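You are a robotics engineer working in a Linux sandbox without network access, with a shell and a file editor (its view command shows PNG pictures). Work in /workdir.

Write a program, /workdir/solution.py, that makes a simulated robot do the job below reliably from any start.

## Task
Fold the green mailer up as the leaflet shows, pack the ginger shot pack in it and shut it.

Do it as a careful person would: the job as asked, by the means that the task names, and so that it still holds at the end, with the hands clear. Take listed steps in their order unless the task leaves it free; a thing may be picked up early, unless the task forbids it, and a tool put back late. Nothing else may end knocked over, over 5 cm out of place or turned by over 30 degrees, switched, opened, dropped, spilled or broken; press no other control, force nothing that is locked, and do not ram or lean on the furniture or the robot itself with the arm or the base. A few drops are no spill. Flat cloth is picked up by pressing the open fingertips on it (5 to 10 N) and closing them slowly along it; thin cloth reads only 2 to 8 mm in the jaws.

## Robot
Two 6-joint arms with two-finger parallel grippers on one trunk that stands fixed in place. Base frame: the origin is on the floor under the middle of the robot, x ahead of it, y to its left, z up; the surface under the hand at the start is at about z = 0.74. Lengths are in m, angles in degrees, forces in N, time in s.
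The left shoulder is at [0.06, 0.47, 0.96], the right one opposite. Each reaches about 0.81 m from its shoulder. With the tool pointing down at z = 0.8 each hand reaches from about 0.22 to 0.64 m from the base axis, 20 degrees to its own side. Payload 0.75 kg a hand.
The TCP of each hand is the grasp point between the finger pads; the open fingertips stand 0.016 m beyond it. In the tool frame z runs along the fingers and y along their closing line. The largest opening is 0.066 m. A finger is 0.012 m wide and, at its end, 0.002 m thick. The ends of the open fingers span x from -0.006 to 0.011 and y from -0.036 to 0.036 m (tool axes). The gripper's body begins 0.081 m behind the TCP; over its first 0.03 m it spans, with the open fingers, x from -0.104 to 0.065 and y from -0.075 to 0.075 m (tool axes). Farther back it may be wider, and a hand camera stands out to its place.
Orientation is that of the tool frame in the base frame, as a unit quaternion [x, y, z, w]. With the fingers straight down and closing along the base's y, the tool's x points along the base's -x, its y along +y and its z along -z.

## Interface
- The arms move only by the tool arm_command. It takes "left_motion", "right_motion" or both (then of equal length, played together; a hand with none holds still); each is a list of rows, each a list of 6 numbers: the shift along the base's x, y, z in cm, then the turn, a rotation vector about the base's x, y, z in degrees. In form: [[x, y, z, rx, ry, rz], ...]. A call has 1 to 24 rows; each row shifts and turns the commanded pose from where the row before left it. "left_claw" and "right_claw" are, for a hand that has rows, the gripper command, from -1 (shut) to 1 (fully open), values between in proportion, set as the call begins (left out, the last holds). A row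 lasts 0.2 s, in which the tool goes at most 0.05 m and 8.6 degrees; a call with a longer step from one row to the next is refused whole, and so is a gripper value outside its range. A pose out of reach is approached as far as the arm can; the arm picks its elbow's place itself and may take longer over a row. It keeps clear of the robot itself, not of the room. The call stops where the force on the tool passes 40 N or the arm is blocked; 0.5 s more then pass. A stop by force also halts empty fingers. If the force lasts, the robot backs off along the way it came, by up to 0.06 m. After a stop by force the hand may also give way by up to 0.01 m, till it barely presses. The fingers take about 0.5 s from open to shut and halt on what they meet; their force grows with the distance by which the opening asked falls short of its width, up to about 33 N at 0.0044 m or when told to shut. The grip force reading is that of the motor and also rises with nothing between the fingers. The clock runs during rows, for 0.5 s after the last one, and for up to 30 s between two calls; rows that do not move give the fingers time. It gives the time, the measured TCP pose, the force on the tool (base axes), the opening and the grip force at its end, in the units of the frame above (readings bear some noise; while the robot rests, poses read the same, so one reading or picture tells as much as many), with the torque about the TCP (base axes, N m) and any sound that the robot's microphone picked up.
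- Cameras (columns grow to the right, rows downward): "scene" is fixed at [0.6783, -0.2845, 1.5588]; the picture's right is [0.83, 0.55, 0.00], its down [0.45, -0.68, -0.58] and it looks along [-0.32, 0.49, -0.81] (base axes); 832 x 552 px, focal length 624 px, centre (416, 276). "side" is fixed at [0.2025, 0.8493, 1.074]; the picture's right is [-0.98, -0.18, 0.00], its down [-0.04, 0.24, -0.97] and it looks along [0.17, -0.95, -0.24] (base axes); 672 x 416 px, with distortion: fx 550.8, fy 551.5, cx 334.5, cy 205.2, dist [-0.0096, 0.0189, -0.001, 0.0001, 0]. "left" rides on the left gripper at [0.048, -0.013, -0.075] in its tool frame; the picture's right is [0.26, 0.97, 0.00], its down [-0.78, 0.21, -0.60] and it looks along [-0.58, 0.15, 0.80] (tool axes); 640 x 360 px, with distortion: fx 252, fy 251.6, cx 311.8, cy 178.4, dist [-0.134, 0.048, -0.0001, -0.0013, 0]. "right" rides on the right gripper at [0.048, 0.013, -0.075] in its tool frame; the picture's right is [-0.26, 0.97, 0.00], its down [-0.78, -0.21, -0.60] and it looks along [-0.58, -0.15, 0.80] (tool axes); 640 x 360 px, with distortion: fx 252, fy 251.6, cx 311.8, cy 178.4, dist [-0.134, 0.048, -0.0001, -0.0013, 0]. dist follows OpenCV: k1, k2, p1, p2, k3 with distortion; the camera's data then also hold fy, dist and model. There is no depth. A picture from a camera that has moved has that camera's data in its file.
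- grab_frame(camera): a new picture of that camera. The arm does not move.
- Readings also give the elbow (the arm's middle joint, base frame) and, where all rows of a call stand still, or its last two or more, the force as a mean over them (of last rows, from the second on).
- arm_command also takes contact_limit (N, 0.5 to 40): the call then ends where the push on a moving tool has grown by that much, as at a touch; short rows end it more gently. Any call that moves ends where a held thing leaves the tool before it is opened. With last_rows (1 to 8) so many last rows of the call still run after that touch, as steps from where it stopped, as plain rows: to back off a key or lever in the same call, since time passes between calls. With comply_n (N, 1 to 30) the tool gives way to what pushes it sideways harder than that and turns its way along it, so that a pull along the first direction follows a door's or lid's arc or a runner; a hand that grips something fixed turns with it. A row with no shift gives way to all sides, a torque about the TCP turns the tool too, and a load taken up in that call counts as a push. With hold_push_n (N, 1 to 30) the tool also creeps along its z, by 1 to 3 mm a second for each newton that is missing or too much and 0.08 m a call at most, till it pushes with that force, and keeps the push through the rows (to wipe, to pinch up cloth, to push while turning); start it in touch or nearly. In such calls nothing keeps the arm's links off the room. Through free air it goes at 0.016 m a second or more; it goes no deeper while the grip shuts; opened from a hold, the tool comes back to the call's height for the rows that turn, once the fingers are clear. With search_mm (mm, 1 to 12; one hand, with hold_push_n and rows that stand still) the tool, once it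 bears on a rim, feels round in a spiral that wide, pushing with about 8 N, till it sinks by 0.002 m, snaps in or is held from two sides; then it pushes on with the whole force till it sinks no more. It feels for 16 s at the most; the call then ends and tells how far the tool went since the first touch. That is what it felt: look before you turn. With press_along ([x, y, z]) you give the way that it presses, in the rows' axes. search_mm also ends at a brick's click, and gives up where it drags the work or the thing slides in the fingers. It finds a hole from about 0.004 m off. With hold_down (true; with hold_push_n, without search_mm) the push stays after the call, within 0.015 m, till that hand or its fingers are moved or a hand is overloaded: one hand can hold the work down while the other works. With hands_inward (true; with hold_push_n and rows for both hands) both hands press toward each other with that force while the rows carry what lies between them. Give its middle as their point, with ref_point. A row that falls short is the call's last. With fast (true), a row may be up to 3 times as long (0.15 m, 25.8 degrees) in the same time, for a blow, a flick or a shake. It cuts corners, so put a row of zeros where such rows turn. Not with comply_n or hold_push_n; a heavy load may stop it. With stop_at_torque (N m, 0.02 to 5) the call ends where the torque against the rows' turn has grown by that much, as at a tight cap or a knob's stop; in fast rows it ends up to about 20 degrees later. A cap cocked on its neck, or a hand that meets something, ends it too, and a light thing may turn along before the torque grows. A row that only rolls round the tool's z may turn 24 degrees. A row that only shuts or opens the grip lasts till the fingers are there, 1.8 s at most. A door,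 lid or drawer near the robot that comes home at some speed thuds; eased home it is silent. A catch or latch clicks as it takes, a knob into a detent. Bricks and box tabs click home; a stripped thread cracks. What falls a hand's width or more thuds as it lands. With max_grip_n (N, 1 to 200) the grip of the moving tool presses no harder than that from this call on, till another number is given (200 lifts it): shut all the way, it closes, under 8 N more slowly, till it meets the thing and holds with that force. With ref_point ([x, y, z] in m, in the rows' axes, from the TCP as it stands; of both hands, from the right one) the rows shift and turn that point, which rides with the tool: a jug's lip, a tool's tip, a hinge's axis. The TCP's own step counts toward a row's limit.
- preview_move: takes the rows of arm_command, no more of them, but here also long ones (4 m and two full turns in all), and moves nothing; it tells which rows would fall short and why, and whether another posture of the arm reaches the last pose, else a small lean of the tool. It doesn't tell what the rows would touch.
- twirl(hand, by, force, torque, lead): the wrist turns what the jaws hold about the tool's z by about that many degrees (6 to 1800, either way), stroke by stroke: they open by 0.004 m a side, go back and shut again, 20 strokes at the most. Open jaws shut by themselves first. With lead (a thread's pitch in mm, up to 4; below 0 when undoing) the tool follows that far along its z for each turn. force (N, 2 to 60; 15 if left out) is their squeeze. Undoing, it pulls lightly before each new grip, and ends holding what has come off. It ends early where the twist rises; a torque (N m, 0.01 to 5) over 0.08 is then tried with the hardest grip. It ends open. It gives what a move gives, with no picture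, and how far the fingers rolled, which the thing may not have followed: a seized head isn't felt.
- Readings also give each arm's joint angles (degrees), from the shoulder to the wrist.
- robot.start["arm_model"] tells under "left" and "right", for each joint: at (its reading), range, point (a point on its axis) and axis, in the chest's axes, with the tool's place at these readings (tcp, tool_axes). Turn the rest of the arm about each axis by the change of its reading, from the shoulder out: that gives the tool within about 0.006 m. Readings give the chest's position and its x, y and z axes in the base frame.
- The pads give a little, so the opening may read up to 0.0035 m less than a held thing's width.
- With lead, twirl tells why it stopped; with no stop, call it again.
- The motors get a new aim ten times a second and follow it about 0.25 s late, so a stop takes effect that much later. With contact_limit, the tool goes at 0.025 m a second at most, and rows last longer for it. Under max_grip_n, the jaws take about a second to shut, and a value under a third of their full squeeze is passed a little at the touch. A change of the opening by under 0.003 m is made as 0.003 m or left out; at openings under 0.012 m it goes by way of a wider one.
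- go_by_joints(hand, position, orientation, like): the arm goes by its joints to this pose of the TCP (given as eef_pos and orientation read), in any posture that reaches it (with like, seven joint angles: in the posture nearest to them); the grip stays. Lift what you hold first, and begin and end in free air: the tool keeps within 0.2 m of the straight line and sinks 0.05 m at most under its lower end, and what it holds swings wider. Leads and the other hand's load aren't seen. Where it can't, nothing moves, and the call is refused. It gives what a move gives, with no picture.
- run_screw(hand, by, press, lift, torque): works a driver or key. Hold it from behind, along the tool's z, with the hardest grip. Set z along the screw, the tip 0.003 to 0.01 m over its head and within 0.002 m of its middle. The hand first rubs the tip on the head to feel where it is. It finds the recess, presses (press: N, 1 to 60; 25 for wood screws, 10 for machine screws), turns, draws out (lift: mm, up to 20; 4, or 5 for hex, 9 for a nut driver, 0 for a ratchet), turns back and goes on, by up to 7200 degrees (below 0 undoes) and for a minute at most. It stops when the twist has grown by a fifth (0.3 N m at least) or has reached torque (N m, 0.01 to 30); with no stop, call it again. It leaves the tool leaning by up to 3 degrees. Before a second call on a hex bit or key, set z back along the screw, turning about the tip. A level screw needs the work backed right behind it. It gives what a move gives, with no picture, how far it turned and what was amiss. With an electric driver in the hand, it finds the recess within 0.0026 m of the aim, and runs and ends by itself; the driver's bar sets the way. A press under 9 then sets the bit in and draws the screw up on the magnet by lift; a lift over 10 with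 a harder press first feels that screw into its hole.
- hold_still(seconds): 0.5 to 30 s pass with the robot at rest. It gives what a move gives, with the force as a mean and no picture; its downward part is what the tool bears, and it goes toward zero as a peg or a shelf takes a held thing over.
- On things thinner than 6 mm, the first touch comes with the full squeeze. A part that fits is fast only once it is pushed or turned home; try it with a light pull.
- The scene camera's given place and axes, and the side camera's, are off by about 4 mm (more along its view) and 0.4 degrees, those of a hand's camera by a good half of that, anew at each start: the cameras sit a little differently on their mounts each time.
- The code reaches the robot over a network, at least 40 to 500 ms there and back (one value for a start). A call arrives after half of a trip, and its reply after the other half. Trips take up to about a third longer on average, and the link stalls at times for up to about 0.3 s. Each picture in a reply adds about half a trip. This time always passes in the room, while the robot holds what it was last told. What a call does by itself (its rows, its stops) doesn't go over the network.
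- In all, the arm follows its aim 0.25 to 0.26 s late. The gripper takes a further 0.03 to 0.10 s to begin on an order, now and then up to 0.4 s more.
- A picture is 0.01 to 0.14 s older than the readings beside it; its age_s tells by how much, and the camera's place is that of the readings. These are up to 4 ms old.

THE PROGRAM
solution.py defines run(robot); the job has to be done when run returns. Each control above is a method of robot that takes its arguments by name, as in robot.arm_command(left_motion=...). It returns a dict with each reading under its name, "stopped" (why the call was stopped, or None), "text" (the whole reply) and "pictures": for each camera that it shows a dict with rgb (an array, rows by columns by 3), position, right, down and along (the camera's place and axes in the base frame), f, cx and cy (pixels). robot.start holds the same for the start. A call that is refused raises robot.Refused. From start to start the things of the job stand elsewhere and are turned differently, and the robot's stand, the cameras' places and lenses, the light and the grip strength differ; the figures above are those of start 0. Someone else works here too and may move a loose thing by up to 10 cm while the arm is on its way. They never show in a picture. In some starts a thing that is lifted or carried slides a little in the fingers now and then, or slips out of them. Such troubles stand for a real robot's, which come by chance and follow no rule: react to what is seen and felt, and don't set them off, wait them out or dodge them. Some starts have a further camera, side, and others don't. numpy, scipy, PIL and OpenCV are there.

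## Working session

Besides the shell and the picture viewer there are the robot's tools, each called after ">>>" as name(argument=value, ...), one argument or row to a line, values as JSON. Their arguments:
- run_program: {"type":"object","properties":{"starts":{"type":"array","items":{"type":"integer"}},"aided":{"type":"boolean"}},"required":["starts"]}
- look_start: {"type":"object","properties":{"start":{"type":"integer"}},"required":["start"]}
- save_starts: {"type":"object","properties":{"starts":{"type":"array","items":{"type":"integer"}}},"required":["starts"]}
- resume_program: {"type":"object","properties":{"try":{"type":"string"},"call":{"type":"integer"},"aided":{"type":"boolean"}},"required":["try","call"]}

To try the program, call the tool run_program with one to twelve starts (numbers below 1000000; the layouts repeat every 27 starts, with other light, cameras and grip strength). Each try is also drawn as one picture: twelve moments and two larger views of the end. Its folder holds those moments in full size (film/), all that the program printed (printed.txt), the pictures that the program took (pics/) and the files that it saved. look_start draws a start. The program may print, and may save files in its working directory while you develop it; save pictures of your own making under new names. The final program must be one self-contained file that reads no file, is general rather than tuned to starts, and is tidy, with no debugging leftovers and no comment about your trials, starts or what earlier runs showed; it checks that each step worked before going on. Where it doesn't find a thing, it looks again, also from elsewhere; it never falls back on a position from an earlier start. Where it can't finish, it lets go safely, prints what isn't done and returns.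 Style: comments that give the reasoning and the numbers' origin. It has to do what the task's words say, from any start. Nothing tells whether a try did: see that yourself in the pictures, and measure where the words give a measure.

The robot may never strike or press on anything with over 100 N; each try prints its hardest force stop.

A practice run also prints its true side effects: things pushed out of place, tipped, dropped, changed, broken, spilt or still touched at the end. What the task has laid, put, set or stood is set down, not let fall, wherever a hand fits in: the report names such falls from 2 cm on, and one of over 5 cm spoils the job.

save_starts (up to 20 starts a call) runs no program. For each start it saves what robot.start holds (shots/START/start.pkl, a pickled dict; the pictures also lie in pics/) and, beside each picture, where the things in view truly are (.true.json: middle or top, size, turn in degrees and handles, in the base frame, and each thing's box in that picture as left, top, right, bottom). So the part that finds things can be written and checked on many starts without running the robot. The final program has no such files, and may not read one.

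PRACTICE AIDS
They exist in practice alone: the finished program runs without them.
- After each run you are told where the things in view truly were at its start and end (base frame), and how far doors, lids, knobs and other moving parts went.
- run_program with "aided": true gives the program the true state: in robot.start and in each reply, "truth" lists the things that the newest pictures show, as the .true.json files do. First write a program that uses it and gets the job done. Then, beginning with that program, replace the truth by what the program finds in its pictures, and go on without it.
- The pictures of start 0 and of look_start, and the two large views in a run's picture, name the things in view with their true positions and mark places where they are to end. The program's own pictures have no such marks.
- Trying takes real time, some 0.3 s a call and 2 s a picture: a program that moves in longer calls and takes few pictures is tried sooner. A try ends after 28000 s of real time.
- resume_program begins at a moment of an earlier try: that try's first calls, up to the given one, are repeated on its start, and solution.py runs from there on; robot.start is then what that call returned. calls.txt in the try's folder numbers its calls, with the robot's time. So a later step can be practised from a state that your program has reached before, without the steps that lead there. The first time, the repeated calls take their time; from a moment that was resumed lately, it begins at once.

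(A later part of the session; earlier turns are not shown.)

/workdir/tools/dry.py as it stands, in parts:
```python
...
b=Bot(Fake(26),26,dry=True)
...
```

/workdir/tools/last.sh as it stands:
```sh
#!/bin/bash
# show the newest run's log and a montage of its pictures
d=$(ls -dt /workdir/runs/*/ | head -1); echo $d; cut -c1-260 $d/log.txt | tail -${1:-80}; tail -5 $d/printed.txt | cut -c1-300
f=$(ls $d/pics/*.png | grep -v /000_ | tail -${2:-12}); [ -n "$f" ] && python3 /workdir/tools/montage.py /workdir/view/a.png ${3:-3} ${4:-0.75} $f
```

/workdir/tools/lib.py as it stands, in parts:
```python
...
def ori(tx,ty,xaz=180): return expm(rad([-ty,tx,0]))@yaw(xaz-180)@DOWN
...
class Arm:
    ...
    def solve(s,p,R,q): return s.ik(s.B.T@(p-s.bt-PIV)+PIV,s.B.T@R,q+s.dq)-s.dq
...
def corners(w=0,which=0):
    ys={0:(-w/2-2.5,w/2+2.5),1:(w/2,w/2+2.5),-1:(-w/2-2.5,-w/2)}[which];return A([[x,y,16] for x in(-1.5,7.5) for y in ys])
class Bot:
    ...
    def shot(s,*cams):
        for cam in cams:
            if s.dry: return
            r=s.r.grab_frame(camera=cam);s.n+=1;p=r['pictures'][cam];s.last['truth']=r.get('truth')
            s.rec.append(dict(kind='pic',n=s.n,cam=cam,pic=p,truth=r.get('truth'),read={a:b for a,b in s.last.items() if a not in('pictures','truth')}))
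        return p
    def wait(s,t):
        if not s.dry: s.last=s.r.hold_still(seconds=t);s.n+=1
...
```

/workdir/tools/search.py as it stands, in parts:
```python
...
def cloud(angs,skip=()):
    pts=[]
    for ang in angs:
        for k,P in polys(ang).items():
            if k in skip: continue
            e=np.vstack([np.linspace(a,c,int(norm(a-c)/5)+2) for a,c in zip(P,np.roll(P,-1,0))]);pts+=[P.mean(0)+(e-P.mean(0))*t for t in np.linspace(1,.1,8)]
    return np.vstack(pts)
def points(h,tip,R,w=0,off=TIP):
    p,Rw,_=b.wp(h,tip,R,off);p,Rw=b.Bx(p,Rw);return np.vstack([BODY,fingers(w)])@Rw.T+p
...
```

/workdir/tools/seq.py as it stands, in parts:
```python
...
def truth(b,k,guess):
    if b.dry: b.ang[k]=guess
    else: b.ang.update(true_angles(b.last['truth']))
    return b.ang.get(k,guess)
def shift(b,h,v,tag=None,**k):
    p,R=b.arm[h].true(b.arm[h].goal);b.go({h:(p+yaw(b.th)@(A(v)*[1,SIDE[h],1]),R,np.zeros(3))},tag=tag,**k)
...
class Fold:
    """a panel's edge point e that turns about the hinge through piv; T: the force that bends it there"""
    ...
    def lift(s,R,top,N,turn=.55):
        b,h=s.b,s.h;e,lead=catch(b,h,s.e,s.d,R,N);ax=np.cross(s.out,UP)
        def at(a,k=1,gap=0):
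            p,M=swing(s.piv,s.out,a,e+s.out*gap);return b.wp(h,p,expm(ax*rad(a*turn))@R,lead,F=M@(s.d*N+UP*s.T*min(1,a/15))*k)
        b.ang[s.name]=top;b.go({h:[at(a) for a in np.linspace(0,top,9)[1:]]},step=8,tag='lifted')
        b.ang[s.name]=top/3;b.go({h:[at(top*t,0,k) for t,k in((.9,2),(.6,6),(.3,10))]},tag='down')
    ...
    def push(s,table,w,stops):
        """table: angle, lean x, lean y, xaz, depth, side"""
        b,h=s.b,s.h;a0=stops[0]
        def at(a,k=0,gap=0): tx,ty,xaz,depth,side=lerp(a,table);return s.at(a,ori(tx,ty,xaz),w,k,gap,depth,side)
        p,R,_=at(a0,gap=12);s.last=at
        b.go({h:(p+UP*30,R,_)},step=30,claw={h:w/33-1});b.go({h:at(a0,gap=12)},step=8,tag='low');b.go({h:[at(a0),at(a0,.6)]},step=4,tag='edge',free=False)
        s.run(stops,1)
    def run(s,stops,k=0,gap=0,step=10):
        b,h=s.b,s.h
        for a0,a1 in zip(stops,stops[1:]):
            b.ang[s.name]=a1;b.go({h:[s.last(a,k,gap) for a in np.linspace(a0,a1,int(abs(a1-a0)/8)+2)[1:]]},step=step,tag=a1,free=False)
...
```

```bash
cd /workdir; cat tools/model.py tools/common.py tools/flatfit.py tools/search.py tools/sol.sh tools/chk.sh tools/lg.sh tools/dry.py tools/crop.py; cat /tmp/S; cat solution.py
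```

```text
import numpy as np, cv2
from kin import rodr
def _sym(half): return half+[(x,-y) for x,y in half[::-1]]
PANELS={}  # name: (parent, pivot, axis, outline)  flat coordinates in mm
PANELS['base']=(None,(0,0),(0,0),_sym([(52.5,88.2),(-52.5,88.2)]))
PANELS['front']=('base',(-52.5,0),(0,1),_sym([(-52.5,85),(-100.3,85),(-100.3,10.5),(-92.8,7.5),(-89.8,0.01)]))
PANELS['back']=('base',(52.5,0),(0,-1),_sym([(100.6,85),(52.5,85)]))
PANELS['lid']=('back',(100.6,0),(0,-1),_sym([(202.3,77.2),(100.6,77.2)]))
PANELS['tuck']=('lid',(202.3,0),(0,-1),_sym([(244.2,52),(242.7,60),(238.3,66.5),(232,70.8),(224,72.4),(202.3,72.4)]))
for n,s in(('L',1),('R',-1)):
    m=lambda P,sx=1:[(x*sx,y*s) for x,y in P]
    ear=[(98,85),(96,108.5),(81.7,132.6),(59,132.6),(56,129),(56,85)]
    PANELS['bear'+n]=('back',(0,85*s),(s,0),m(ear))
    PANELS['fear'+n]=('front',(0,85*s),(s,0),m(ear,-1))
    PANELS['outer'+n]=('base',(0,88.2*s),(s,0),m([(53.5,88.2),(53.5,136.2),(-53.5,136.2),(-53.5,88.2)]))
    PANELS['top'+n]=('outer'+n,(0,136.2*s),(s,0),m([(50.3,136.2),(49.8,143.1),(-49.8,143.1),(-50.3,136.2)]))
    PANELS['inner'+n]=('top'+n,(0,143.1*s),(s,0),m([(49.8,143.1),(46.3,187.7),(-46.3,187.7),(-49.8,143.1)]))
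    PANELS['wing'+n]=('lid',(0,77.2*s),(s,0),m([(194.7,77.2),(180.9,115.4),(146,115.4),(125.4,104),(112.7,94.6),(105.2,84.5),(102,77.2)]))
ZH=1.4
def frames(ang):
    F={}
    for k,(par,pv,ax,_) in PANELS.items():
        if par is None: F[k]=(np.eye(3),np.zeros(3));continue
        R0,t0=F[par];R=rodr((*ax,0),np.radians(ang.get(k,0)));c=np.array([*pv,ZH])
        F[k]=(R0@R,R0@(c-R@c)+t0)
    return F
def polys(ang,z=ZH):
    F=frames(ang);return {k:np.c_[np.array(v[3]),np.full(len(v[3]),z)]@F[k][0].T+F[k][1] for k,v in PANELS.items()}
TN={'front':'front wall','back':'back wall','lid':'lid','tuck':'tuck flap'}
for n,w in(('L','left'),('R','right')):
    TN.update({'bear'+n:w+' back ear','fear'+n:w+' front ear','outer'+n:w+' outer wall','top'+n:w+' wall top','inner'+n:w+' inner wall','wing'+n:w+' lid wing'})
def true_angles(things):
    T={t['name']:t for t in things};return {k:T['green mailer '+v]['now'] for k,v in TN.items() if 'green mailer '+v in T}
def draw(img,cam,c,th,ang,project,col=(255,255,0)):
    R=rodr((0,0,1),th)
    for k,P in polys(ang).items():
        P=np.vstack([np.linspace(a,b,6) for a,b in zip(P,np.roll(P,-1,0))])/1000@R.T+np.r_[c[:2],.74]
        d=P-cam['position'];ok=(d@cam['along'])/np.linalg.norm(d,axis=1)>.5
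        uv=project(cam,P)
        for i in range(len(P)-1):
            if ok[i] and ok[i+1]: cv2.line(img,tuple((uv[i]*8).astype(int).tolist()),tuple((uv[i+1]*8).astype(int).tolist()),col,1,cv2.LINE_AA,3)
import numpy as np, cv2, json, glob, pickle
def truth(s):
    T={}
    for f in glob.glob(f'/workdir/shots/{s}/pics/*.true.json'):
        for t in json.load(open(f))['things']: T.setdefault(t['name'],t)
    return T
def start(s): return pickle.load(open(f'/workdir/shots/{s}/start.pkl','rb'))
def project(cam,P):
    d=np.asarray(P,float)-np.asarray(cam['position'])
    x=d@np.asarray(cam['right']);y=d@np.asarray(cam['down']);z=d@np.asarray(cam['along'])
    x=x/z;y=y/z
    if 'dist' in cam:
        k1,k2,p1,p2,k3=cam['dist'];r2=x*x+y*y;k=1+k1*r2+k2*r2*r2+k3*r2**3
        x,y=x*k+2*p1*x*y+p2*(r2+2*x*x),y*k+p1*(r2+2*y*y)+2*p2*x*y
    return np.stack([cam['f']*x+cam['cx'],cam.get('fy',cam['f'])*y+cam['cy']],-1)
FLAT={'':(0,0),' back wall':(76.5,0),' front wall':(-76.5,0),' lid':(151.5,0),' tuck flap':(222.9,0)}
for n,sg in(('left',1),('right',-1)):
    FLAT.update({f' {n} back ear':(75.2,107.5*sg),f' {n} front ear':(-75.2,107.5*sg),f' {n} inner wall':(0,166.6*sg),f' {n} lid wing':(152.8,94.1*sg),f' {n} outer wall':(0,112.4*sg),f' {n} wall top':(0,139.8*sg)})
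def flat_pose(T):
    A=[];B=[]
    for k,v in FLAT.items():
        if 'green mailer'+k in T: A.append(np.array(v)/1000);B.append(T['green mailer'+k]['centre'][:2])
    A=np.array(A);B=np.array(B);a=A-A.mean(0);b=B-B.mean(0)
    th=np.arctan2((a[:,0]*b[:,1]-a[:,1]*b[:,0]).sum(),(a*b).sum())
    R=np.array([[np.cos(th),-np.sin(th)],[np.sin(th),np.cos(th)]])
    return B.mean(0)-R@A.mean(0),th
import numpy as np, cv2
from scipy.optimize import least_squares
from scipy.ndimage import map_coordinates, distance_transform_edt
from scipy.spatial.transform import Rotation as Rot
from model import *
RES=.25;X0,Y0=-200,-300
def make_sdf():
    im=np.zeros((int(560/RES),int(600/RES)),np.uint8)
    for k,v in PANELS.items():
        P=(np.array(v[3])-[X0,Y0])/RES;cv2.fillPoly(im,[np.round(P[:,::-1]*16).astype(np.int32)],1,cv2.LINE_8,4)
    for sx in(1,-1):
        for sy in(1,-1):
            P=(np.array([(16.5,78.7),(38.5,78.7),(38.5,84),(16.5,84)])*[sx,sy]-[X0,Y0])/RES;cv2.fillPoly(im,[np.round(P[:,::-1]*16).astype(np.int32)],0,cv2.LINE_8,4)
    return (distance_transform_edt(im==0)-distance_transform_edt(im==1))*RES
SDF=make_sdf()
def sdf(P): return map_coordinates(SDF,((P[:,:2]-[X0,Y0])/RES).T,order=1,mode='nearest')
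def edges(rgb,step=2):
    f=cv2.GaussianBlur(rgb.astype(np.float32),(0,0),.8)
    g=(f[...,1]-f[...,0])/(f[...,1]+f[...,0]+12)
    cs,_=cv2.findContours((g>.02).astype(np.uint8),cv2.RETR_LIST,cv2.CHAIN_APPROX_NONE)
    P=np.vstack([c[::step,0] for c in cs if len(c)>25]).astype(float)
    gs=cv2.GaussianBlur(g,(0,0),1.2);gx=cv2.Sobel(gs,cv2.CV_32F,1,0);gy=cv2.Sobel(gs,cv2.CV_32F,0,1)
    i=P[:,1].astype(int),P[:,0].astype(int);n=np.c_[gx[i],gy[i]];n/=np.linalg.norm(n,axis=1)[:,None]+1e-9
    t=np.arange(-4,4.1,.5);S=P[:,None]+n[:,None]*t[None,:,None]
    v=map_coordinates(g,[S[...,1],S[...,0]],order=1,mode='nearest')
    lo=v[:,:3].mean(1);hi=v[:,-3:].mean(1)
    ok=(lo<-.08)&(hi>.08)&(P>4).all(1)&(P[:,0]<rgb.shape[1]-5)&(P[:,1]<rgb.shape[0]-5)
    w=np.clip((v-lo[:,None])/(hi-lo+1e-9)[:,None],0,1);off=4.25-w.sum(1)*.5
    return (P+n*off[:,None])[ok],n[ok]
def rays(cam,uv):
    K=np.array([[cam['f'],0,cam['cx']],[0,cam.get('fy',cam['f']),cam['cy']],[0,0,1]])
    x=cv2.undistortPointsIter(uv[:,None].astype(float)+OFF,K,np.array(cam.get('dist',np.zeros(5)),float),None,None,(3,30,1e-8))[:,0]
    return np.c_[x,np.ones(len(x))]
OFF=0.5
def camRt(cam): return Rot.from_matrix(np.column_stack([cam['right'],cam['down'],cam['along']])).as_matrix(),np.array(cam['position'])
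def fitcam(cam,c,th,ztop=.743):
    uv,n=edges(cam['rgb']);r=rays(cam,uv);R0,t0=camRt(cam);B=rodr((0,0,1),th);c=np.r_[c[:2],ztop]
    def pts(x):
        R=Rot.from_rotvec(x[3:]).as_matrix()@R0;t=t0+x[:3];d=r@R.T;s=(ztop-t[2])/np.minimum(d[:,2],-1e-3)
        return (t+d*s[:,None]-c)@B*1000,s
    x=np.zeros(6)
    for gate,sc in((30,5),(12,2),(5,1),(3,.6)):
        P,s=pts(x);ok=np.abs(sdf(P))<gate;w=(.15/s)[ok]
        f=lambda x:np.r_[sdf(pts(x)[0][ok])*w,x[:3]/.01*sc,x[3:]/.06*sc]
        o=least_squares(f,x,loss='soft_l1' if gate>10 else 'cauchy',f_scale=sc,x_scale=[.01]*3+[.05]*3);x=o.x
    cov=np.linalg.inv(o.jac.T@o.jac)*.25
    return Rot.from_rotvec(x[3:]).as_matrix()@R0,t0+x[:3],ok.sum(),np.sqrt(np.mean(o.fun[:-6]**2)),cov,pts(x)[0][ok]
import sys,os; sys.path.insert(0,'/workdir/tools');os.chdir('/tmp')
from seq import *
from scipy.spatial import cKDTree
b=Bot(Fake(26),26,dry=True);b.c=A([385,50,740.]);b.th=0
def cloud(angs,skip=()):
    pts=[]
    for ang in angs:
        for k,P in polys(ang).items():
            if k in skip: continue
            e=np.vstack([np.linspace(a,c,int(norm(a-c)/5)+2) for a,c in zip(P,np.roll(P,-1,0))]);pts+=[P.mean(0)+(e-P.mean(0))*t for t in np.linspace(1,.1,8)]
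    return np.vstack(pts)
def points(h,tip,R,w=0,off=TIP):
    p,Rw,_=b.wp(h,tip,R,off);p,Rw=b.Bx(p,Rw);return np.vstack([BODY,fingers(w)])@Rw.T+p
def search(h,tip,angs,ok=lambda R:True,w=0,other=None,skip=(),off=TIP,lim=45,n=6,xs=range(0,360,15),cap=25):
    T1=cKDTree(cloud(angs));T2=cKDTree(cloud(angs,skip));T3=cKDTree(other) if other is not None else None;res=[];a=b.arm[h];nb=len(BODY)
    for tx in range(-lim,lim+1,5):
        for ty in range(-lim,lim+1,5):
            if np.hypot(tx,ty)>lim+1: continue
            for xaz in xs:
                R=ori(tx,ty,xaz)
                if not ok(R): continue
                t=tip(R) if callable(tip) else tip;P=points(h,t,R,w,off);c=P[:nb,2].min()
                if c<8: continue
                Wp=P@yaw(b.th).T+b.c;low=Wp[Wp[:,2]<850]
                if len(low): c=min(c,low[:,0].min()-180)
                c=min(c,cap,T2.query(P[nb:],distance_upper_bound=30)[0].min()*1.5)
                if c>6: c=min(c,T1.query(P[:nb:2],distance_upper_bound=30)[0].min())
                if c>6 and T3: c=min(c,T3.query(P[::2],distance_upper_bound=50)[0].min()-8)
                if c>6: res.append((c,tx,ty,xaz,t))
    res.sort(key=lambda r:-r[0]+np.hypot(r[1],r[2])*.05);out={}
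    for c,tx,ty,xaz,t in res:
        if xaz//30 in out: continue
        p,R,_=b.wp(h,t,ori(tx,ty,xaz),off);q=a.solve(p,R,a.solve(p,DOWN,a.q0));q[5]=(q[5]+np.pi)%(2*np.pi)-np.pi
        X=a.fk(q,True)[3]
        if norm(a.true(q)[0]-p)>1 or abs(deg(q[5]))>165 or deg(q[4])<14 or deg(q[4])>110 or norm(X[4]-X[1])>570: continue
        out[xaz//30]=f'[{tx},{ty},{xaz}] c{c:.0f} J({" ".join(f"{v:.0f}" for v in deg(q[3:]))})'
        if len(out)>=n: break
    print('  '+'; '.join(out.values()))
def multi(h,tips,angs,skip,n=8,cap=20,xs=range(0,360,15),w=0,other=None,lim=40,ok=lambda R:True):
    T1=cKDTree(cloud(angs));T2=cKDTree(cloud(angs,skip));T3=cKDTree(other) if other is not None else None;res=[];a=b.arm[h];nb=len(BODY)
    for tx in range(-lim,lim+1,5):
      for ty in range(-lim,lim+1,5):
        if np.hypot(tx,ty)>lim+1: continue
        for xaz in xs:
            R=ori(tx,ty,xaz);c=cap
            if not ok(R): continue
            for t in tips:
                P=points(h,t,R,w);c=min(c,P[:nb,2].min(),T2.query(P[nb:],distance_upper_bound=30)[0].min()*1.5)
                if c>5: c=min(c,T1.query(P[:nb:2],distance_upper_bound=30)[0].min())
                if c>5 and T3: c=min(c,T3.query(P[::2],distance_upper_bound=50)[0].min()-8)
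                if c<5: break
            if c>5: res.append((c,tx,ty,xaz))
    res.sort(key=lambda r:-r[0]+np.hypot(r[1],r[2])*.05);out={}
    for c,tx,ty,xaz in res:
        if xaz//30 in out: continue
        Q=[]
        for t in tips:
            p,R,_=b.wp(h,t,ori(tx,ty,xaz));q=a.solve(p,R,a.solve(p,DOWN,a.q0));q[5]=(q[5]+np.pi)%(2*np.pi)-np.pi;X=a.fk(q,True)[3]
            if norm(a.true(q)[0]-p)>1 or abs(deg(q[5]))>165 or deg(q[4])<14 or deg(q[4])>110 or norm(X[4]-X[1])>570: break
            Q.append(q)
        else: out[xaz//30]=f'[{tx},{ty},{xaz}] c{c:.0f} J5 {deg(min(q[4] for q in Q)):.0f} J6 {deg(Q[0][5]):.0f}'
        if len(out)>=n: break
    print('  '+'; '.join(out.values()))
if __name__=='__main__':
  multi(L,[[75,124,18],[30,120,18],[8,85,18],[22,52,18]],ang,['bearL'])
#!/bin/bash
# sol.sh "stages" [run mark]
st="None"; [ -n "$2" ] && st="pickle.load(open('/workdir/runs/$2/state_$3.pkl','rb'))" && grep "MARK $3 " /workdir/runs/$2/log.txt
cat > /workdir/solution.py <<E
import sys; sys.path.insert(0,'/workdir/tools')
from seq import *
def run(robot):
    b=Bot(robot,26,$st)
    try: $1
    finally: b.save()
E
#!/bin/bash
python3 /workdir/tools/dry.py "$@" 2>&1 | cut -c1-130 | awk '/^==|Error|Far|File/{print;next}{for(i=1;i<NF;i++){if(($i=="hands"&&$(i+1)<22)||($i=="minx"&&$(i+1)<190)||($i=="reach"&&$(i+1)>565)||($i=="wrist"&&$(i+1)<15)||($i=="table"&&$(i+1)<15)||($i~/^[lr]:[a-zA-Z]*$/&&$(i+1)<8)){print;break}}}'
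#!/bin/bash
/workdir/tools/last.sh ${1:-130} 0 | grep -vE "^[0-9]+ (over|low|off|near|seat|up|unhold|beside) .*\| [-0-9, ]*$" | sed -E 's/ F\([^)]*\)//g'
import sys,os; sys.path.insert(0,'/workdir/tools');os.chdir('/tmp')
from seq import *
b=Bot(Fake(26),26,dry=True)
if os.environ.get('S'): exec(os.environ['S'])
try:
    for f in sys.argv[1:]: b.p('==',f);eval(f if '(' in f else f+'(b)')
finally: print(open('log.txt').read())
# crop.py run scale cols names... : crops around the mailer's true centre
import sys,cv2,glob,json,numpy as np
sys.path.insert(0,'/workdir/tools')
from common import project
d=sorted(glob.glob(f'/workdir/runs/{sys.argv[1]}*'))[-1] if sys.argv[1]!='-' else sorted(glob.glob('/workdir/runs/*'))[-1]
sc=float(sys.argv[2]);cols=int(sys.argv[3]);f=[x for x in sorted(glob.glob(d+'/pics/*.png')) if '/000_' not in x]
sel=sys.argv[4:]
f=[x for x in f if any(s in x.split('/')[-1] for s in sel)] if sel else f[-cols*2:]
T=[]
for x in f:
    im=cv2.imread(x);j=json.load(open(x[:-4]+'.json'))
    if 'side' in x or 'scene' in x:
        P=np.array([.36,.05,.79])-j['position'];z=P@j['along'];u=j['cx']+j['f']*(P@j['right'])/z;v=j['cy']+j['f']*(P@j['down'])/z
        s=sc*z/j['f']*900;im=cv2.warpAffine(im,np.array([[s,0,sc*200-u*s],[0,s,sc*150-v*s]]),(int(sc*400),int(sc*300)),flags=cv2.INTER_CUBIC)
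    else: im=cv2.resize(im,(int(sc*400),int(sc*225)));im=cv2.copyMakeBorder(im,0,int(sc*300)-im.shape[0],0,0,0)
    im=np.clip(255*(im/255.)**.7,0,255).astype(np.uint8);cv2.putText(im,x.split('/')[-1],(2,12),0,.45,(0,255,255));T.append(im)
while len(T)%cols: T.append(T[0]*0)
cv2.imwrite('/workdir/view/a.png',np.vstack([np.hstack(T[i:i+cols]) for i in range(0,len(T),cols)]));print([x.split('/')[-1] for x in f])
b.c=A([412,10,740.]);b.th=0;b.ang={'front':81,'back':84};b.goq({L:b.wp(L,[-10,175,80],ori(0,15,90)),R_:b.wp(R_,[-10,160,80],ori(-5,20,165))})
import sys; sys.path.insert(0,'/workdir/tools')
from seq import *
def run(robot):
    b=Bot(robot,26,pickle.load(open('/workdir/runs/032_start26/state_c2.pkl','rb')))
    try: ears(b,L);ears(b,R_);b.shot('side','scene')
    finally: b.save()
```

View /workdir/start0/pics/000_scene.png

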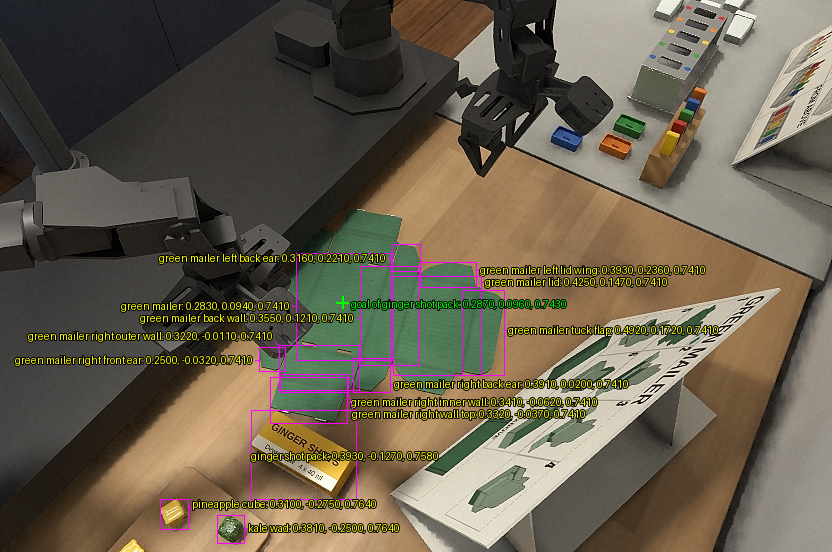

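```bash
cd /workdir; ls runs/033_start26 runs/033_start26/pics runs/033_start26/film; python3 tools/crop.py - 1.6 2 side scene; tools/lg.sh | tail -20
```

```text
runs/033_start26:
calls.txt
film
film.png
log.txt
pics
printed.txt
rec.pkl
solution.py
state_dL.pkl
state_dR.pkl

runs/033_start26/film:
00_192s.png
01_204s.png
02_218s.png
03_247s.png
04_264s.png
05_279s.png
06_298s.png
07_315s.png
08_332s.png
09_373s.png
10_386s.png
11_387s.png

runs/033_start26/pics:
186_side.json
186_side.png
187_scene.json
187_scene.png
['186_side.png', '187_scene.png']
106 70 l(-15,102,13) e(1.8,-1.6,1.2) | 0,0,1 0 0 fearL=69
107 85 l(-17,96,14) e(2.5,-1.2,1.4) | 0,0,1 0 0 front=85 fearL=84
108 100 l(-20,91,15) e(1.6,-1.5,1.0) | 0,0,2 0 0 front=81 fearL=97
109 148 l(-22,63,18) e(-0.4,-1.8,0.9) | 0,0,1 0 0 front=77 fearL=144
111 back l(-18,103,13) e(1.4,0.4,0.0) | 0,0,1 0 0 front=75 fearL=84
MARK dL call 114
119 hold l(-11,117,4) e(-2.5,-0.3,-0.6) | -2,-2,2 0 0 
123 50 r(30,115,19) e(0.1,-2.0,1.3) | 0,0,3 0 1 back=92 bearR=46
124 back r(48,127,15) e(-0.1,-0.5,-0.3) | 0,0,2 0 0 back=85 bearR=21
129 60 r(27,116,19) e(-2.8,-2.5,0.5) | 0,0,1 0 0 back=88 bearR=63
130 110 r(16,81,21) e(-0.6,0.4,1.2) | 0,0,2 0 0 bearR=110
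131 148 r(28,59,20) e(-0.6,1.3,0.2) | 0,0,2 0 0 back=81 bearR=146
133 back r(20,105,21) e(-0.1,0.4,1.1) | 0,0,2 0 0 back=79 bearR=86
137 50 r(-28,116,11) e(-0.5,-1.8,0.2) | 1,-0,2 0 0 front=92 fearR=47
138 70 r(-18,103,12) e(-0.4,-1.3,0.4) | 1,-0,2 0 0 front=89 fearR=69
139 85 r(-21,98,13) e(0.2,0.1,-0.1) | 1,-0,2 0 0 front=85 fearR=83
140 100 r(-25,93,13) e(-1.6,-0.0,-1.0) | 1,-0,2 0 0 front=80 fearR=98
141 148 r(-26,64,16) e(-2.7,-1.1,-1.1) | 1,-0,2 0 0 front=75 fearR=150
143 back r(-21,103,12) e(0.2,-0.0,-1.0) | 1,-0,2 0 0 fearR=88
MARK dR call 146
```

View /workdir/view/a.png

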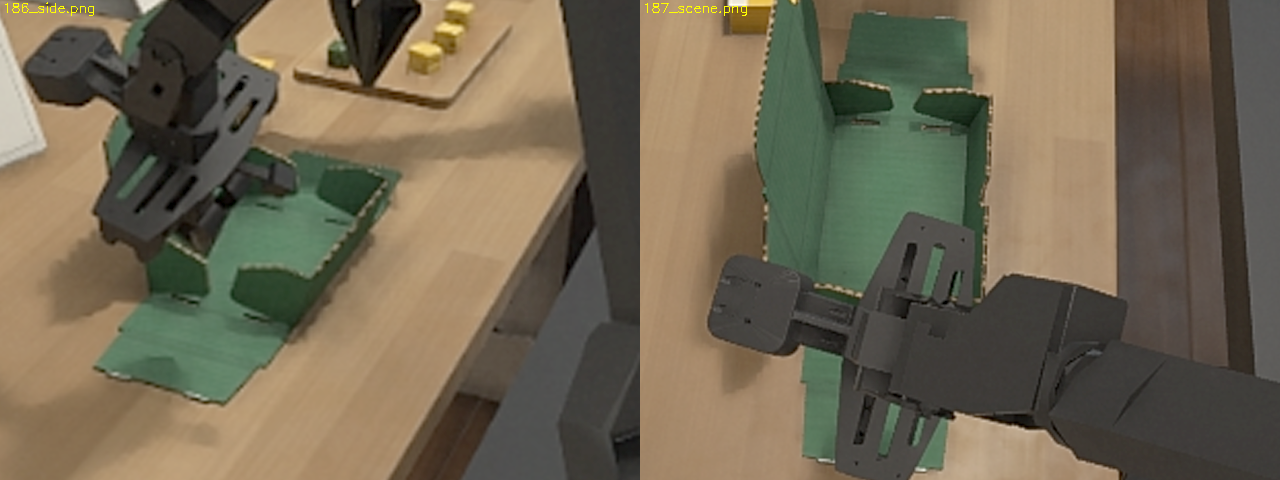

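```bash
cd /workdir; cat >> tools/seq.py <<'E'

def side_up(b,h):
    f=Fold(b,h,'outer'+LET[h],(0,88.2),90,(0,187.7),270,1.3)
    f.lift(ori(-8,10,0),24,N=5,turn=0)
    f.push([(15,-8,15,0,10,0),(40,-8,15,0,15,0),(60,-8,15,0,25,0),(80,-8,12,0,45,0),(90,-8,10,0,58,0),(105,-8,10,0,60,0)],66,[truth(b,f.name,6),25,45,60,75,90,100])
    b.wait(6);b.shot('side','scene')
    f.run([100,75]);f.run([75,55],gap=6);b.ang[f.name]=55;shift(b,h,(0,5,70),'off')
E
echo "b.c=A([410,12,740.]);b.th=1;b.ang={'front':74,'back':80,'fearL':84,'fearR':88,'bearL':86,'bearR':86};b.goq({L:b.wp(L,[-8,140,70],ori(-8,26,170)),R_:b.wp(R_,[-20,170,80],ori(0,10,120))})" > /tmp/S
S="$(cat /tmp/S)" python3 tools/dry.py "hold(b,L,-12,120,ori(-8,26,170),force=20)" "b.go({R_:b.wp(R_,[0,170,80],ori(-8,10,0))},step=25)" "side_up(b,R_)" | cut -c1-140; grep -n "lid\|tuck" runs/030_start26/log.txt | cut -c1-160 | head -20
```

```text
None l r 28 table 108 hands 128 reach 544 wrist 30 minx 375 l:tuck 64 r:tuck 46 29 30 0 13 50 -27
== hold(b,L,-12,120,ori(-8,26,170),force=20)
over l 1 table 110 hands 158 reach 409 wrist 31 minx 378 l:tuck 64 r:tuck 46 27 31 6
None l 4 table 60 hands 160 reach 408 wrist 25 minx 324 l:wingL 29 r:tuck 46 35 25 -4
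None l 3 table 47 hands 174 reach 406 wrist 23 minx 324 l:wingL 19 r:tuck 46 38 23 -7
hold l 5 table 43 hands 179 reach 406 wrist 23 minx 321 l:wingL 17 r:tuck 46 39 23 -8
== b.go({R_:b.wp(R_,[0,170,80],ori(-8,10,0))},step=25)
None r 25 table 134 hands 172 reach 443 wrist 41 minx 999 l:wingL 17 r:tuck 47 7 41 -143
== side_up(b,R_)
None r 1 table 106 hands 198 reach 419 wrist 37 minx 378 l:wingL 17 r:wingR* 60 8 37 -145
None r 3 table 76 hands 194 reach 419 wrist 32 minx 358 l:wingL 17 r:fearR* 48 8 32 -145
None r 3 table 66 hands 188 reach 422 wrist 31 minx 281 l:wingL 17 r:fearR* 39 8 31 -144
near r 2 table 61 hands 184 reach 426 wrist 31 minx 281 l:wingL 17 r:fearR* 33 8 31 -144
edge r 5 table 61 hands 175 reach 431 wrist 31 minx 280 l:wingL 17 r:fearR* 24 7 32 -142
  stall -0.0 z 0.0 free 6.2
lifted r 9 table 64 hands 167 reach 439 wrist 32 minx 281 l:wingL 17 r:fearR* 25 6 38 -140
down r 4 table 75 hands 169 reach 437 wrist 33 minx 358 l:wingL 17 r:innerR* 35 8 33 -143
None r 1 table 91 hands 194 reach 415 wrist 31 minx 361 l:wingL 17 r:fearR* 54 16 31 -152
low r 4 table 61 hands 192 reach 414 wrist 27 minx 281 l:wingL 17 r:innerR* 28 18 27 -154
edge r 4 table 61 hands 181 reach 421 wrist 28 minx 281 l:wingL 17 r:innerR* 22 17 28 -152
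25 r 4 table 71 hands 173 reach 428 wrist 29 minx 357 l:wingL 17 r:innerR* 18 15 32 -149
45 r 6 table 94 hands 157 reach 443 wrist 33 minx 361 l:wingL 17 r:innerR* 14 12 37 -144
60 r 4 table 116 hands 139 reach 459 wrist 38 minx 378 l:wingL 17 r:innerR* 7 11 40 -141
75 r 4 table 118 hands 108 reach 484 wrist 41 minx 382 l:wingL 17 r:innerR* 1 7 44 -135
90 r 4 table 103 hands 80 reach 503 wrist 45 minx 370 l:wingL 17 r:innerR* 3 3 47 -130
100 r 2 table 102 hands 73 reach 511 wrist 48 minx 370 l:wingL 17 r:innerR 5 3 49 -130
75 r 6 table 103 hands 78 reach 505 wrist 44 minx 370 l:wingL 17 r:innerR* 2 7 44 -135
55 r 6 table 122 hands 117 reach 478 wrist 40 minx 382 l:wingL 17 r:innerR* 2 11 40 -142
off r 5 table 138 hands 154 reach 463 wrist 41 minx 999 l:wingL 17 r:innerR* 28 10 50 -141

32:50 30 l(149,75,58) e(4.8,0.2,0.6) F(6,2,-1) | -1,-0,1 1 0 back=16 lid=11 wingL=5
33:51 60 l(94,77,109) e(1.9,-1.4,1.3) F(4,-0,-1) | -1,-0,1 1 0 back=48 lid=13
34:52 88 l(26,86,125) e(0.4,-1.0,0.1) F(3,0,-1) | -1,-0,1 1 0 back=80 lid=10 wingL=4
35:53 60 l(92,78,109) e(-0.6,-1.0,-0.2) F(-2,3,0) | -1,-0,1 1 0 back=55 lid=4
36:54 40 l(140,73,85) e(0.2,-1.1,0.6) F(-3,1,1) | -1,-0,1 1 0 back=36 lid=1 wingL=1
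44:65 70 l(121,41,162) e(-2.0,-0.1,0.0) F(5,-2,-1) | 0,0,2 0 0 back=66 lid=5
45:66 95 l(43,11,171) e(-0.3,-1.2,0.5) F(-2,3,-1) | 0,0,2 0 0 back=89 lid=8
47:68 131 l(-7,2,77) e(-1.6,-0.3,2.3) F(1,-1,4) | 0,0,2 0 0 back=128 lid=6
48:69 136 l(25,6,35) e(-4.6,-1.8,5.5) F(-2,-1,8) | 0,0,1 0 0 back=135 lid=2
```

```bash
cd /workdir; tools/sol.sh "hold(b,L,-12,120,ori(-8,26,170),force=20);b.relocate();b.go({R_:b.wp(R_,[0,170,80],ori(-8,10,0))},step=25);side_up(b,R_);b.shot('side','scene');b.mark('e')" 033_start26 dR
```

```text
MARK dR call 146
```

>>> resume_program(
  try="033_start26",
  call=146,
  aided=true,
)

```text
start 26: the program ran to its end; ended at 445 s after 30 calls; force stops 0; side effects: gift left side is still touched; picture: runs/034_start26/film.png
truly, at the start (base frame, m): green mailer middle [0.358, 0.054, 0.741], turned -93.0 degrees; ginger shot pack middle [0.537, -0.212, 0.758], turned 97.0 degrees; green mailer inside top [0.362, 0.054, 0.743], turned -93.0 degrees; kale wad middle [0.481, -0.35, 0.764], turned -85.0 degrees; pineapple cube middle [0.41, -0.375, 0.764], turned -111.0 degrees; green mailer right inner wall middle [0.35, -0.112, 0.741], turned to 0.0 degrees (shut 90.0, open 0.0); green mailer right wall top middle [0.351, -0.085, 0.741], turned to 0.0 degrees (shut 90.0, open 0.0); kale wad middle [0.477, -0.407, 0.764], turned -98.0 degrees; pineapple cube middle [0.405, -0.435, 0.764], turned -97.0 degrees; green mailer right back ear middle [0.428, -0.057, 0.741], turned to 0.0 degrees (shut 90.0, open 0.0); green mailer right outer wall middle [0.353, -0.058, 0.741], turned to 0.0 degrees (shut 90.0, open 0.0); green mailer front wall middle [0.282, 0.058, 0.741], turned to 0.0 degrees (shut 90.0,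 open 0.0); small chopping board middle [0.445, -0.435, 0.746], turned -90.0 degrees; green mailer left front ear middle [0.288, 0.165, 0.741], turned to -0.0 degrees (shut 90.0, open 0.0); green mailer right lid wing middle [0.506, -0.047, 0.741], turned to 0.0 degrees (shut 90.0, open 0.0); green mailer right front ear middle [0.278, -0.05, 0.741], turned to -0.0 degrees (shut 90.0, open 0.0)
truly, at the end (base frame, m): green mailer middle [0.412, 0.013, 0.742], turned -89.0 degrees; ginger shot pack middle [0.537, -0.212, 0.758], turned 97.0 degrees; green mailer inside top [0.416, 0.013, 0.743], turned -89.0 degrees; green mailer left outer wall middle [0.409, 0.125, 0.741], turned to -0.0 degrees (shut 90.0, open 0.0); green mailer left wall top middle [0.409, 0.153, 0.741], turned to 0.2 degrees (shut 90.0, open 0.0); green mailer left front ear middle [0.373, 0.099, 0.77], turned to 84.4 degrees (shut 90.0, open 0.0); green mailer left inner wall middle [0.408, 0.179, 0.742], turned to -0.0 degrees (shut 90.0, open 0.0); green mailer left back ear middle [0.445, 0.1, 0.768], turned to 86.8 degrees (shut 90.0, open 0.0); green mailer right lid wing middle [0.485, -0.08, 0.84], turned to -0.0 degrees (shut 90.0, open 0.0); green mailer left lid wing middle [0.481, 0.108, 0.84], turned to 1.3 degrees (shut 90.0, open 0.0); green mailer front wall middle [0.352, 0.012, 0.764], turned to 73.8 degrees (shut 90.0, open 0.0); green mailer right front ear middle [0.376, -0.073, 0.77], turned to 88.3 degrees (shut 90.0, open 0.0); green mailer back wall middle [0.469, 0.014, 0.765], turned to 78.8 degrees (shut 90.0, open 0.0); green mailer right back ear middle [0.448, -0.073, 0.768], turned to 85.7 degrees (shut 90.0, open 0.0); green mailer tuck flap middle [0.495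, 0.014, 0.909], turned to 1.0 degrees (shut 90.0, open 0.0); green mailer right inner wall middle [0.415, -0.153, 0.749], turned to 12.5 degrees (shut 90.0, open 0.0)
truly, parts that move: green mailer right inner wall turns from 90 (shut) to 0 (open) degrees: 0 at the start, -0.1 to 17.6 on the way, 12.5 at the end; green mailer right wall top turns from 90 (shut) to 0 (open) degrees: 0 at the start, -0.2 to 16.7 on the way, 3.4 at the end; green mailer right back ear turns from 90 (shut) to 0 (open) degrees: 0 at the start, -3.9 to 146.4 on the way, 85.7 at the end; green mailer right outer wall turns from 90 (shut) to 0 (open) degrees: 0 at the start, 0 to 14 on the way, 0.4 at the end; green mailer front wall turns from 90 (shut) to 0 (open) degrees: 0 at the start, 0 to 92 on the way, 73.8 at the end; green mailer left front ear turns from 90 (shut) to 0 (open) degrees: -0 at the start, -0.9 to 144.2 on the way, 84.4 at the end; green mailer right lid wing turns from 90 (shut) to 0 (open) degrees: 0 at the start, 0 to 0 on the way, -0 at the end; green mailer right front ear turns from 90 (shut) to 0 (open) degrees: -0 at the start, -0.9 to 150.4 on the way, 88.3 at the end
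```

```bash
cd /workdir; tools/lg.sh 150; python3 tools/crop.py - 1.3 2 side scene
```

```text
/workdir/runs/034_start26/
147 over l(-9,117,73) e(-0.5,-0.5,1.2) | -1,1,2 0 0 bearL=87 fearL=84 bearR=86 fearR=88
150 hold l(-9,117,4) e(-0.6,-0.3,-0.6) | -1,1,2 0 0 front=74
157 edge r(-1,158,8) e(-0.3,3.0,1.0) | 0,0,1 0 0 
  stall -3.1 z 1.5 free 6.2
158 lifted r(-1,146,50) e(-0.3,-3.2,1.4) | 1,1,2 0 0 outerR=14 topR=12 innerR=11
159 down r(0,168,20) e(0.8,0.3,-0.6) | 1,1,2 0 0 outerR=0 topR=-0 innerR=-0
162 edge r(0,157,11) e(0.9,4.2,0.2) | 1,1,2 0 0 
163 25 r(1,149,39) e(1.9,5.1,-0.1) | 1,1,1 0 0 topR=17 innerR=18
164 45 r(-1,121,66) e(-0.5,-1.9,3.7) | 1,1,2 0 0 topR=3 innerR=12
165 60 r(-2,100,70) e(-1.0,-1.0,-1.2) | 1,1,2 0 0 
166 75 r(-2,73,65) e(-1.1,-1.4,0.0) | 1,1,2 0 0 
167 90 r(-2,56,49) e(-1.9,-1.3,-0.0) | 1,1,2 0 0 back=79
168 100 r(2,49,47) e(-2.1,-1.0,-0.6) | 2,1,2 0 0 
172 75 r(-1,74,65) e(-0.3,-0.1,-0.0) | 2,1,2 0 0 
173 55 r(-0,112,74) e(0.5,0.3,0.5) | 2,1,2 0 0 
MARK e call 176
['213_side.png', '214_scene.png', '218_side.png', '219_scene.png']
```

```bash
cd /workdir; cat > /tmp/q.py <<'E'
import sys; sys.path.insert(0,'/workdir/tools')
from search import *
b.c=A([410,12,740.]);b.th=0
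ang={'front':76,'back':80,'fearL':84,'fearR':88,'bearL':86,'bearR':86}
T=cKDTree(cloud([ang],['outerL','topL','innerL','outerR','topR','innerR']))
def q(h,tip,tx,ty,xaz,w):
    R=ori(tx,ty,xaz);off=corners(w,-1 if R[1,1]<0 else 1).mean(0);a=b.arm[h]
    p,Rw,_=b.wp(h,tip,R,off);qq=a.solve(p,Rw,a.solve(p,DOWN,a.q0));P=points(h,tip,R,w,off)
    return f'[{tx},{ty},{xaz}] J {deg(qq[3]):.0f} {deg(qq[4]):.0f} {deg(qq[5]):.0f} c{T.query(P[:len(BODY)])[0].min():.0f} z{P[:len(BODY),2].min():.0f}'
for h in (L,R_):
  print(h)
  for tip,ty,w in(([0,190,1],48,66),([0,125,5],48,66),([0,90,38],25,66),([0,155,34],42,44),([0,92,22],42,44),([0,91,20],22,34),([0,90,12],0,6)):
    print(tip,*[q(h,tip,tx,ty,xaz,w) for tx,xaz in((0,0),(10,0),(0,180),(-12,180),(-24,180))],sep=' | ')
E
python3 /tmp/q.py
```

```text
left
[0, 190, 1] | [0,48,0] J 75 46 135 c80 z25 | [10,48,0] J 63 55 149 c67 z20 | [0,48,180] J 74 47 -44 c71 z25 | [-12,48,180] J 97 39 -68 c89 z19 | [-24,48,180] J 126 41 -97 c107 z10
[0, 125, 5] | [0,48,0] J 77 42 143 c37 z29 | [10,48,0] J 65 52 157 c28 z24 | [0,48,180] J 75 43 -36 c33 z29 | [-12,48,180] J 100 34 -62 c56 z23 | [-24,48,180] J 133 34 -95 c51 z14
[0, 90, 38] | [0,25,0] J 24 43 203 c14 z96 | [10,25,0] J 27 57 202 c2 z90 | [0,25,180] J 24 44 23 c11 z96 | [-12,25,180] J 17 27 29 c18 z89 | [-24,25,180] J -14 12 59 c39 z79
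[0, 155, 34] | [0,42,0] J 64 41 153 c63 z60 | [10,42,0] J 54 53 164 c46 z55 | [0,42,180] J 62 42 -26 c52 z60 | [-12,42,180] J 84 30 -49 c72 z54 | [-24,42,180] J 124 27 -89 c87 z45
[0, 92, 22] | [0,42,0] J 64 38 160 c13 z48 | [10,42,0] J 55 50 171 c5 z43 | [0,42,180] J 63 38 -19 c18 z48 | [-12,42,180] J 85 26 -42 c33 z42 | [-24,42,180] J 132 22 -90 c35 z33
[0, 91, 20] | [0,22,0] J 22 41 204 c11 z76 | [10,22,0] J 25 55 202 c5 z70 | [0,22,180] J 21 42 24 c5 z76 | [-12,22,180] J 13 26 31 c20 z69 | [-24,22,180] J -24 11 68 c26 z59
[0, 90, 12] | [0,0,0] J -5 61 228 c10 z78 | [10,0,0] J 3 73 222 c6 z72 | [0,0,180] J -4 62 47 c2 z78 | [-12,0,180] J -17 49 59 c3 z71 | [-24,0,180] J -36 40 78 c14 z61
right
[0, 190, 1] | [0,48,0] J -95 -44 -45 c80 z25 | [10,48,0] J 72 53 -211 c67 z20 | [0,48,180] J 83 44 -44 c71 z25 | [-12,48,180] J 107 37 -69 c89 z19 | [-24,48,180] J 137 39 -98 c109 z10
[0, 125, 5] | [0,48,0] J -95 -40 -37 c37 z29 | [10,48,0] J 73 50 -203 c28 z24 | [0,48,180] J 84 40 -36 c33 z29 | [-12,48,180] J 109 32 -61 c56 z23 | [-24,48,180] J 143 32 -95 c51 z14
[0, 90, 38] | [0,25,0] J 30 41 -155 c14 z96 | [10,25,0] J 34 55 -156 c2 z90 | [0,25,180] J 30 42 25 c11 z96 | [-12,25,180] J 22 26 32 c18 z89 | [-24,25,180] J -10 11 64 c39 z79
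[0, 155, 34] | [0,42,0] J 72 39 -206 c63 z60 | [10,42,0] J 63 50 -195 c46 z55 | [0,42,180] J 71 39 -25 c52 z60 | [-12,42,180] J 93 28 -49 c72 z54 | [-24,42,180] J 135 24 -90 c88 z45
[0, 92, 22] | [0,42,0] J 71 35 -198 c13 z48 | [10,42,0] J 63 48 -188 c5 z43 | [0,42,180] J 70 36 -17 c18 z48 | [-12,42,180] J 92 23 -41 c33 z42 | [-24,42,180] J 142 19 -90 c36 z33
[0, 91, 20] | [0,22,0] J 28 40 -154 c11 z76 | [10,22,0] J 32 54 -156 c5 z70 | [0,22,180] J 28 41 26 c5 z76 | [-12,22,180] J 18 24 34 c20 z69 | [-24,22,180] J -19 11 72 c26 z59
[0, 90, 12] | [0,0,0] J 3 61 -131 c10 z78 | [10,0,0] J 10 73 -136 c6 z72 | [0,0,180] J 3 62 49 c2 z78 | [-12,0,180] J -10 49 60 c3 z71 | [-24,0,180] J -28 40 79 c15 z61
```

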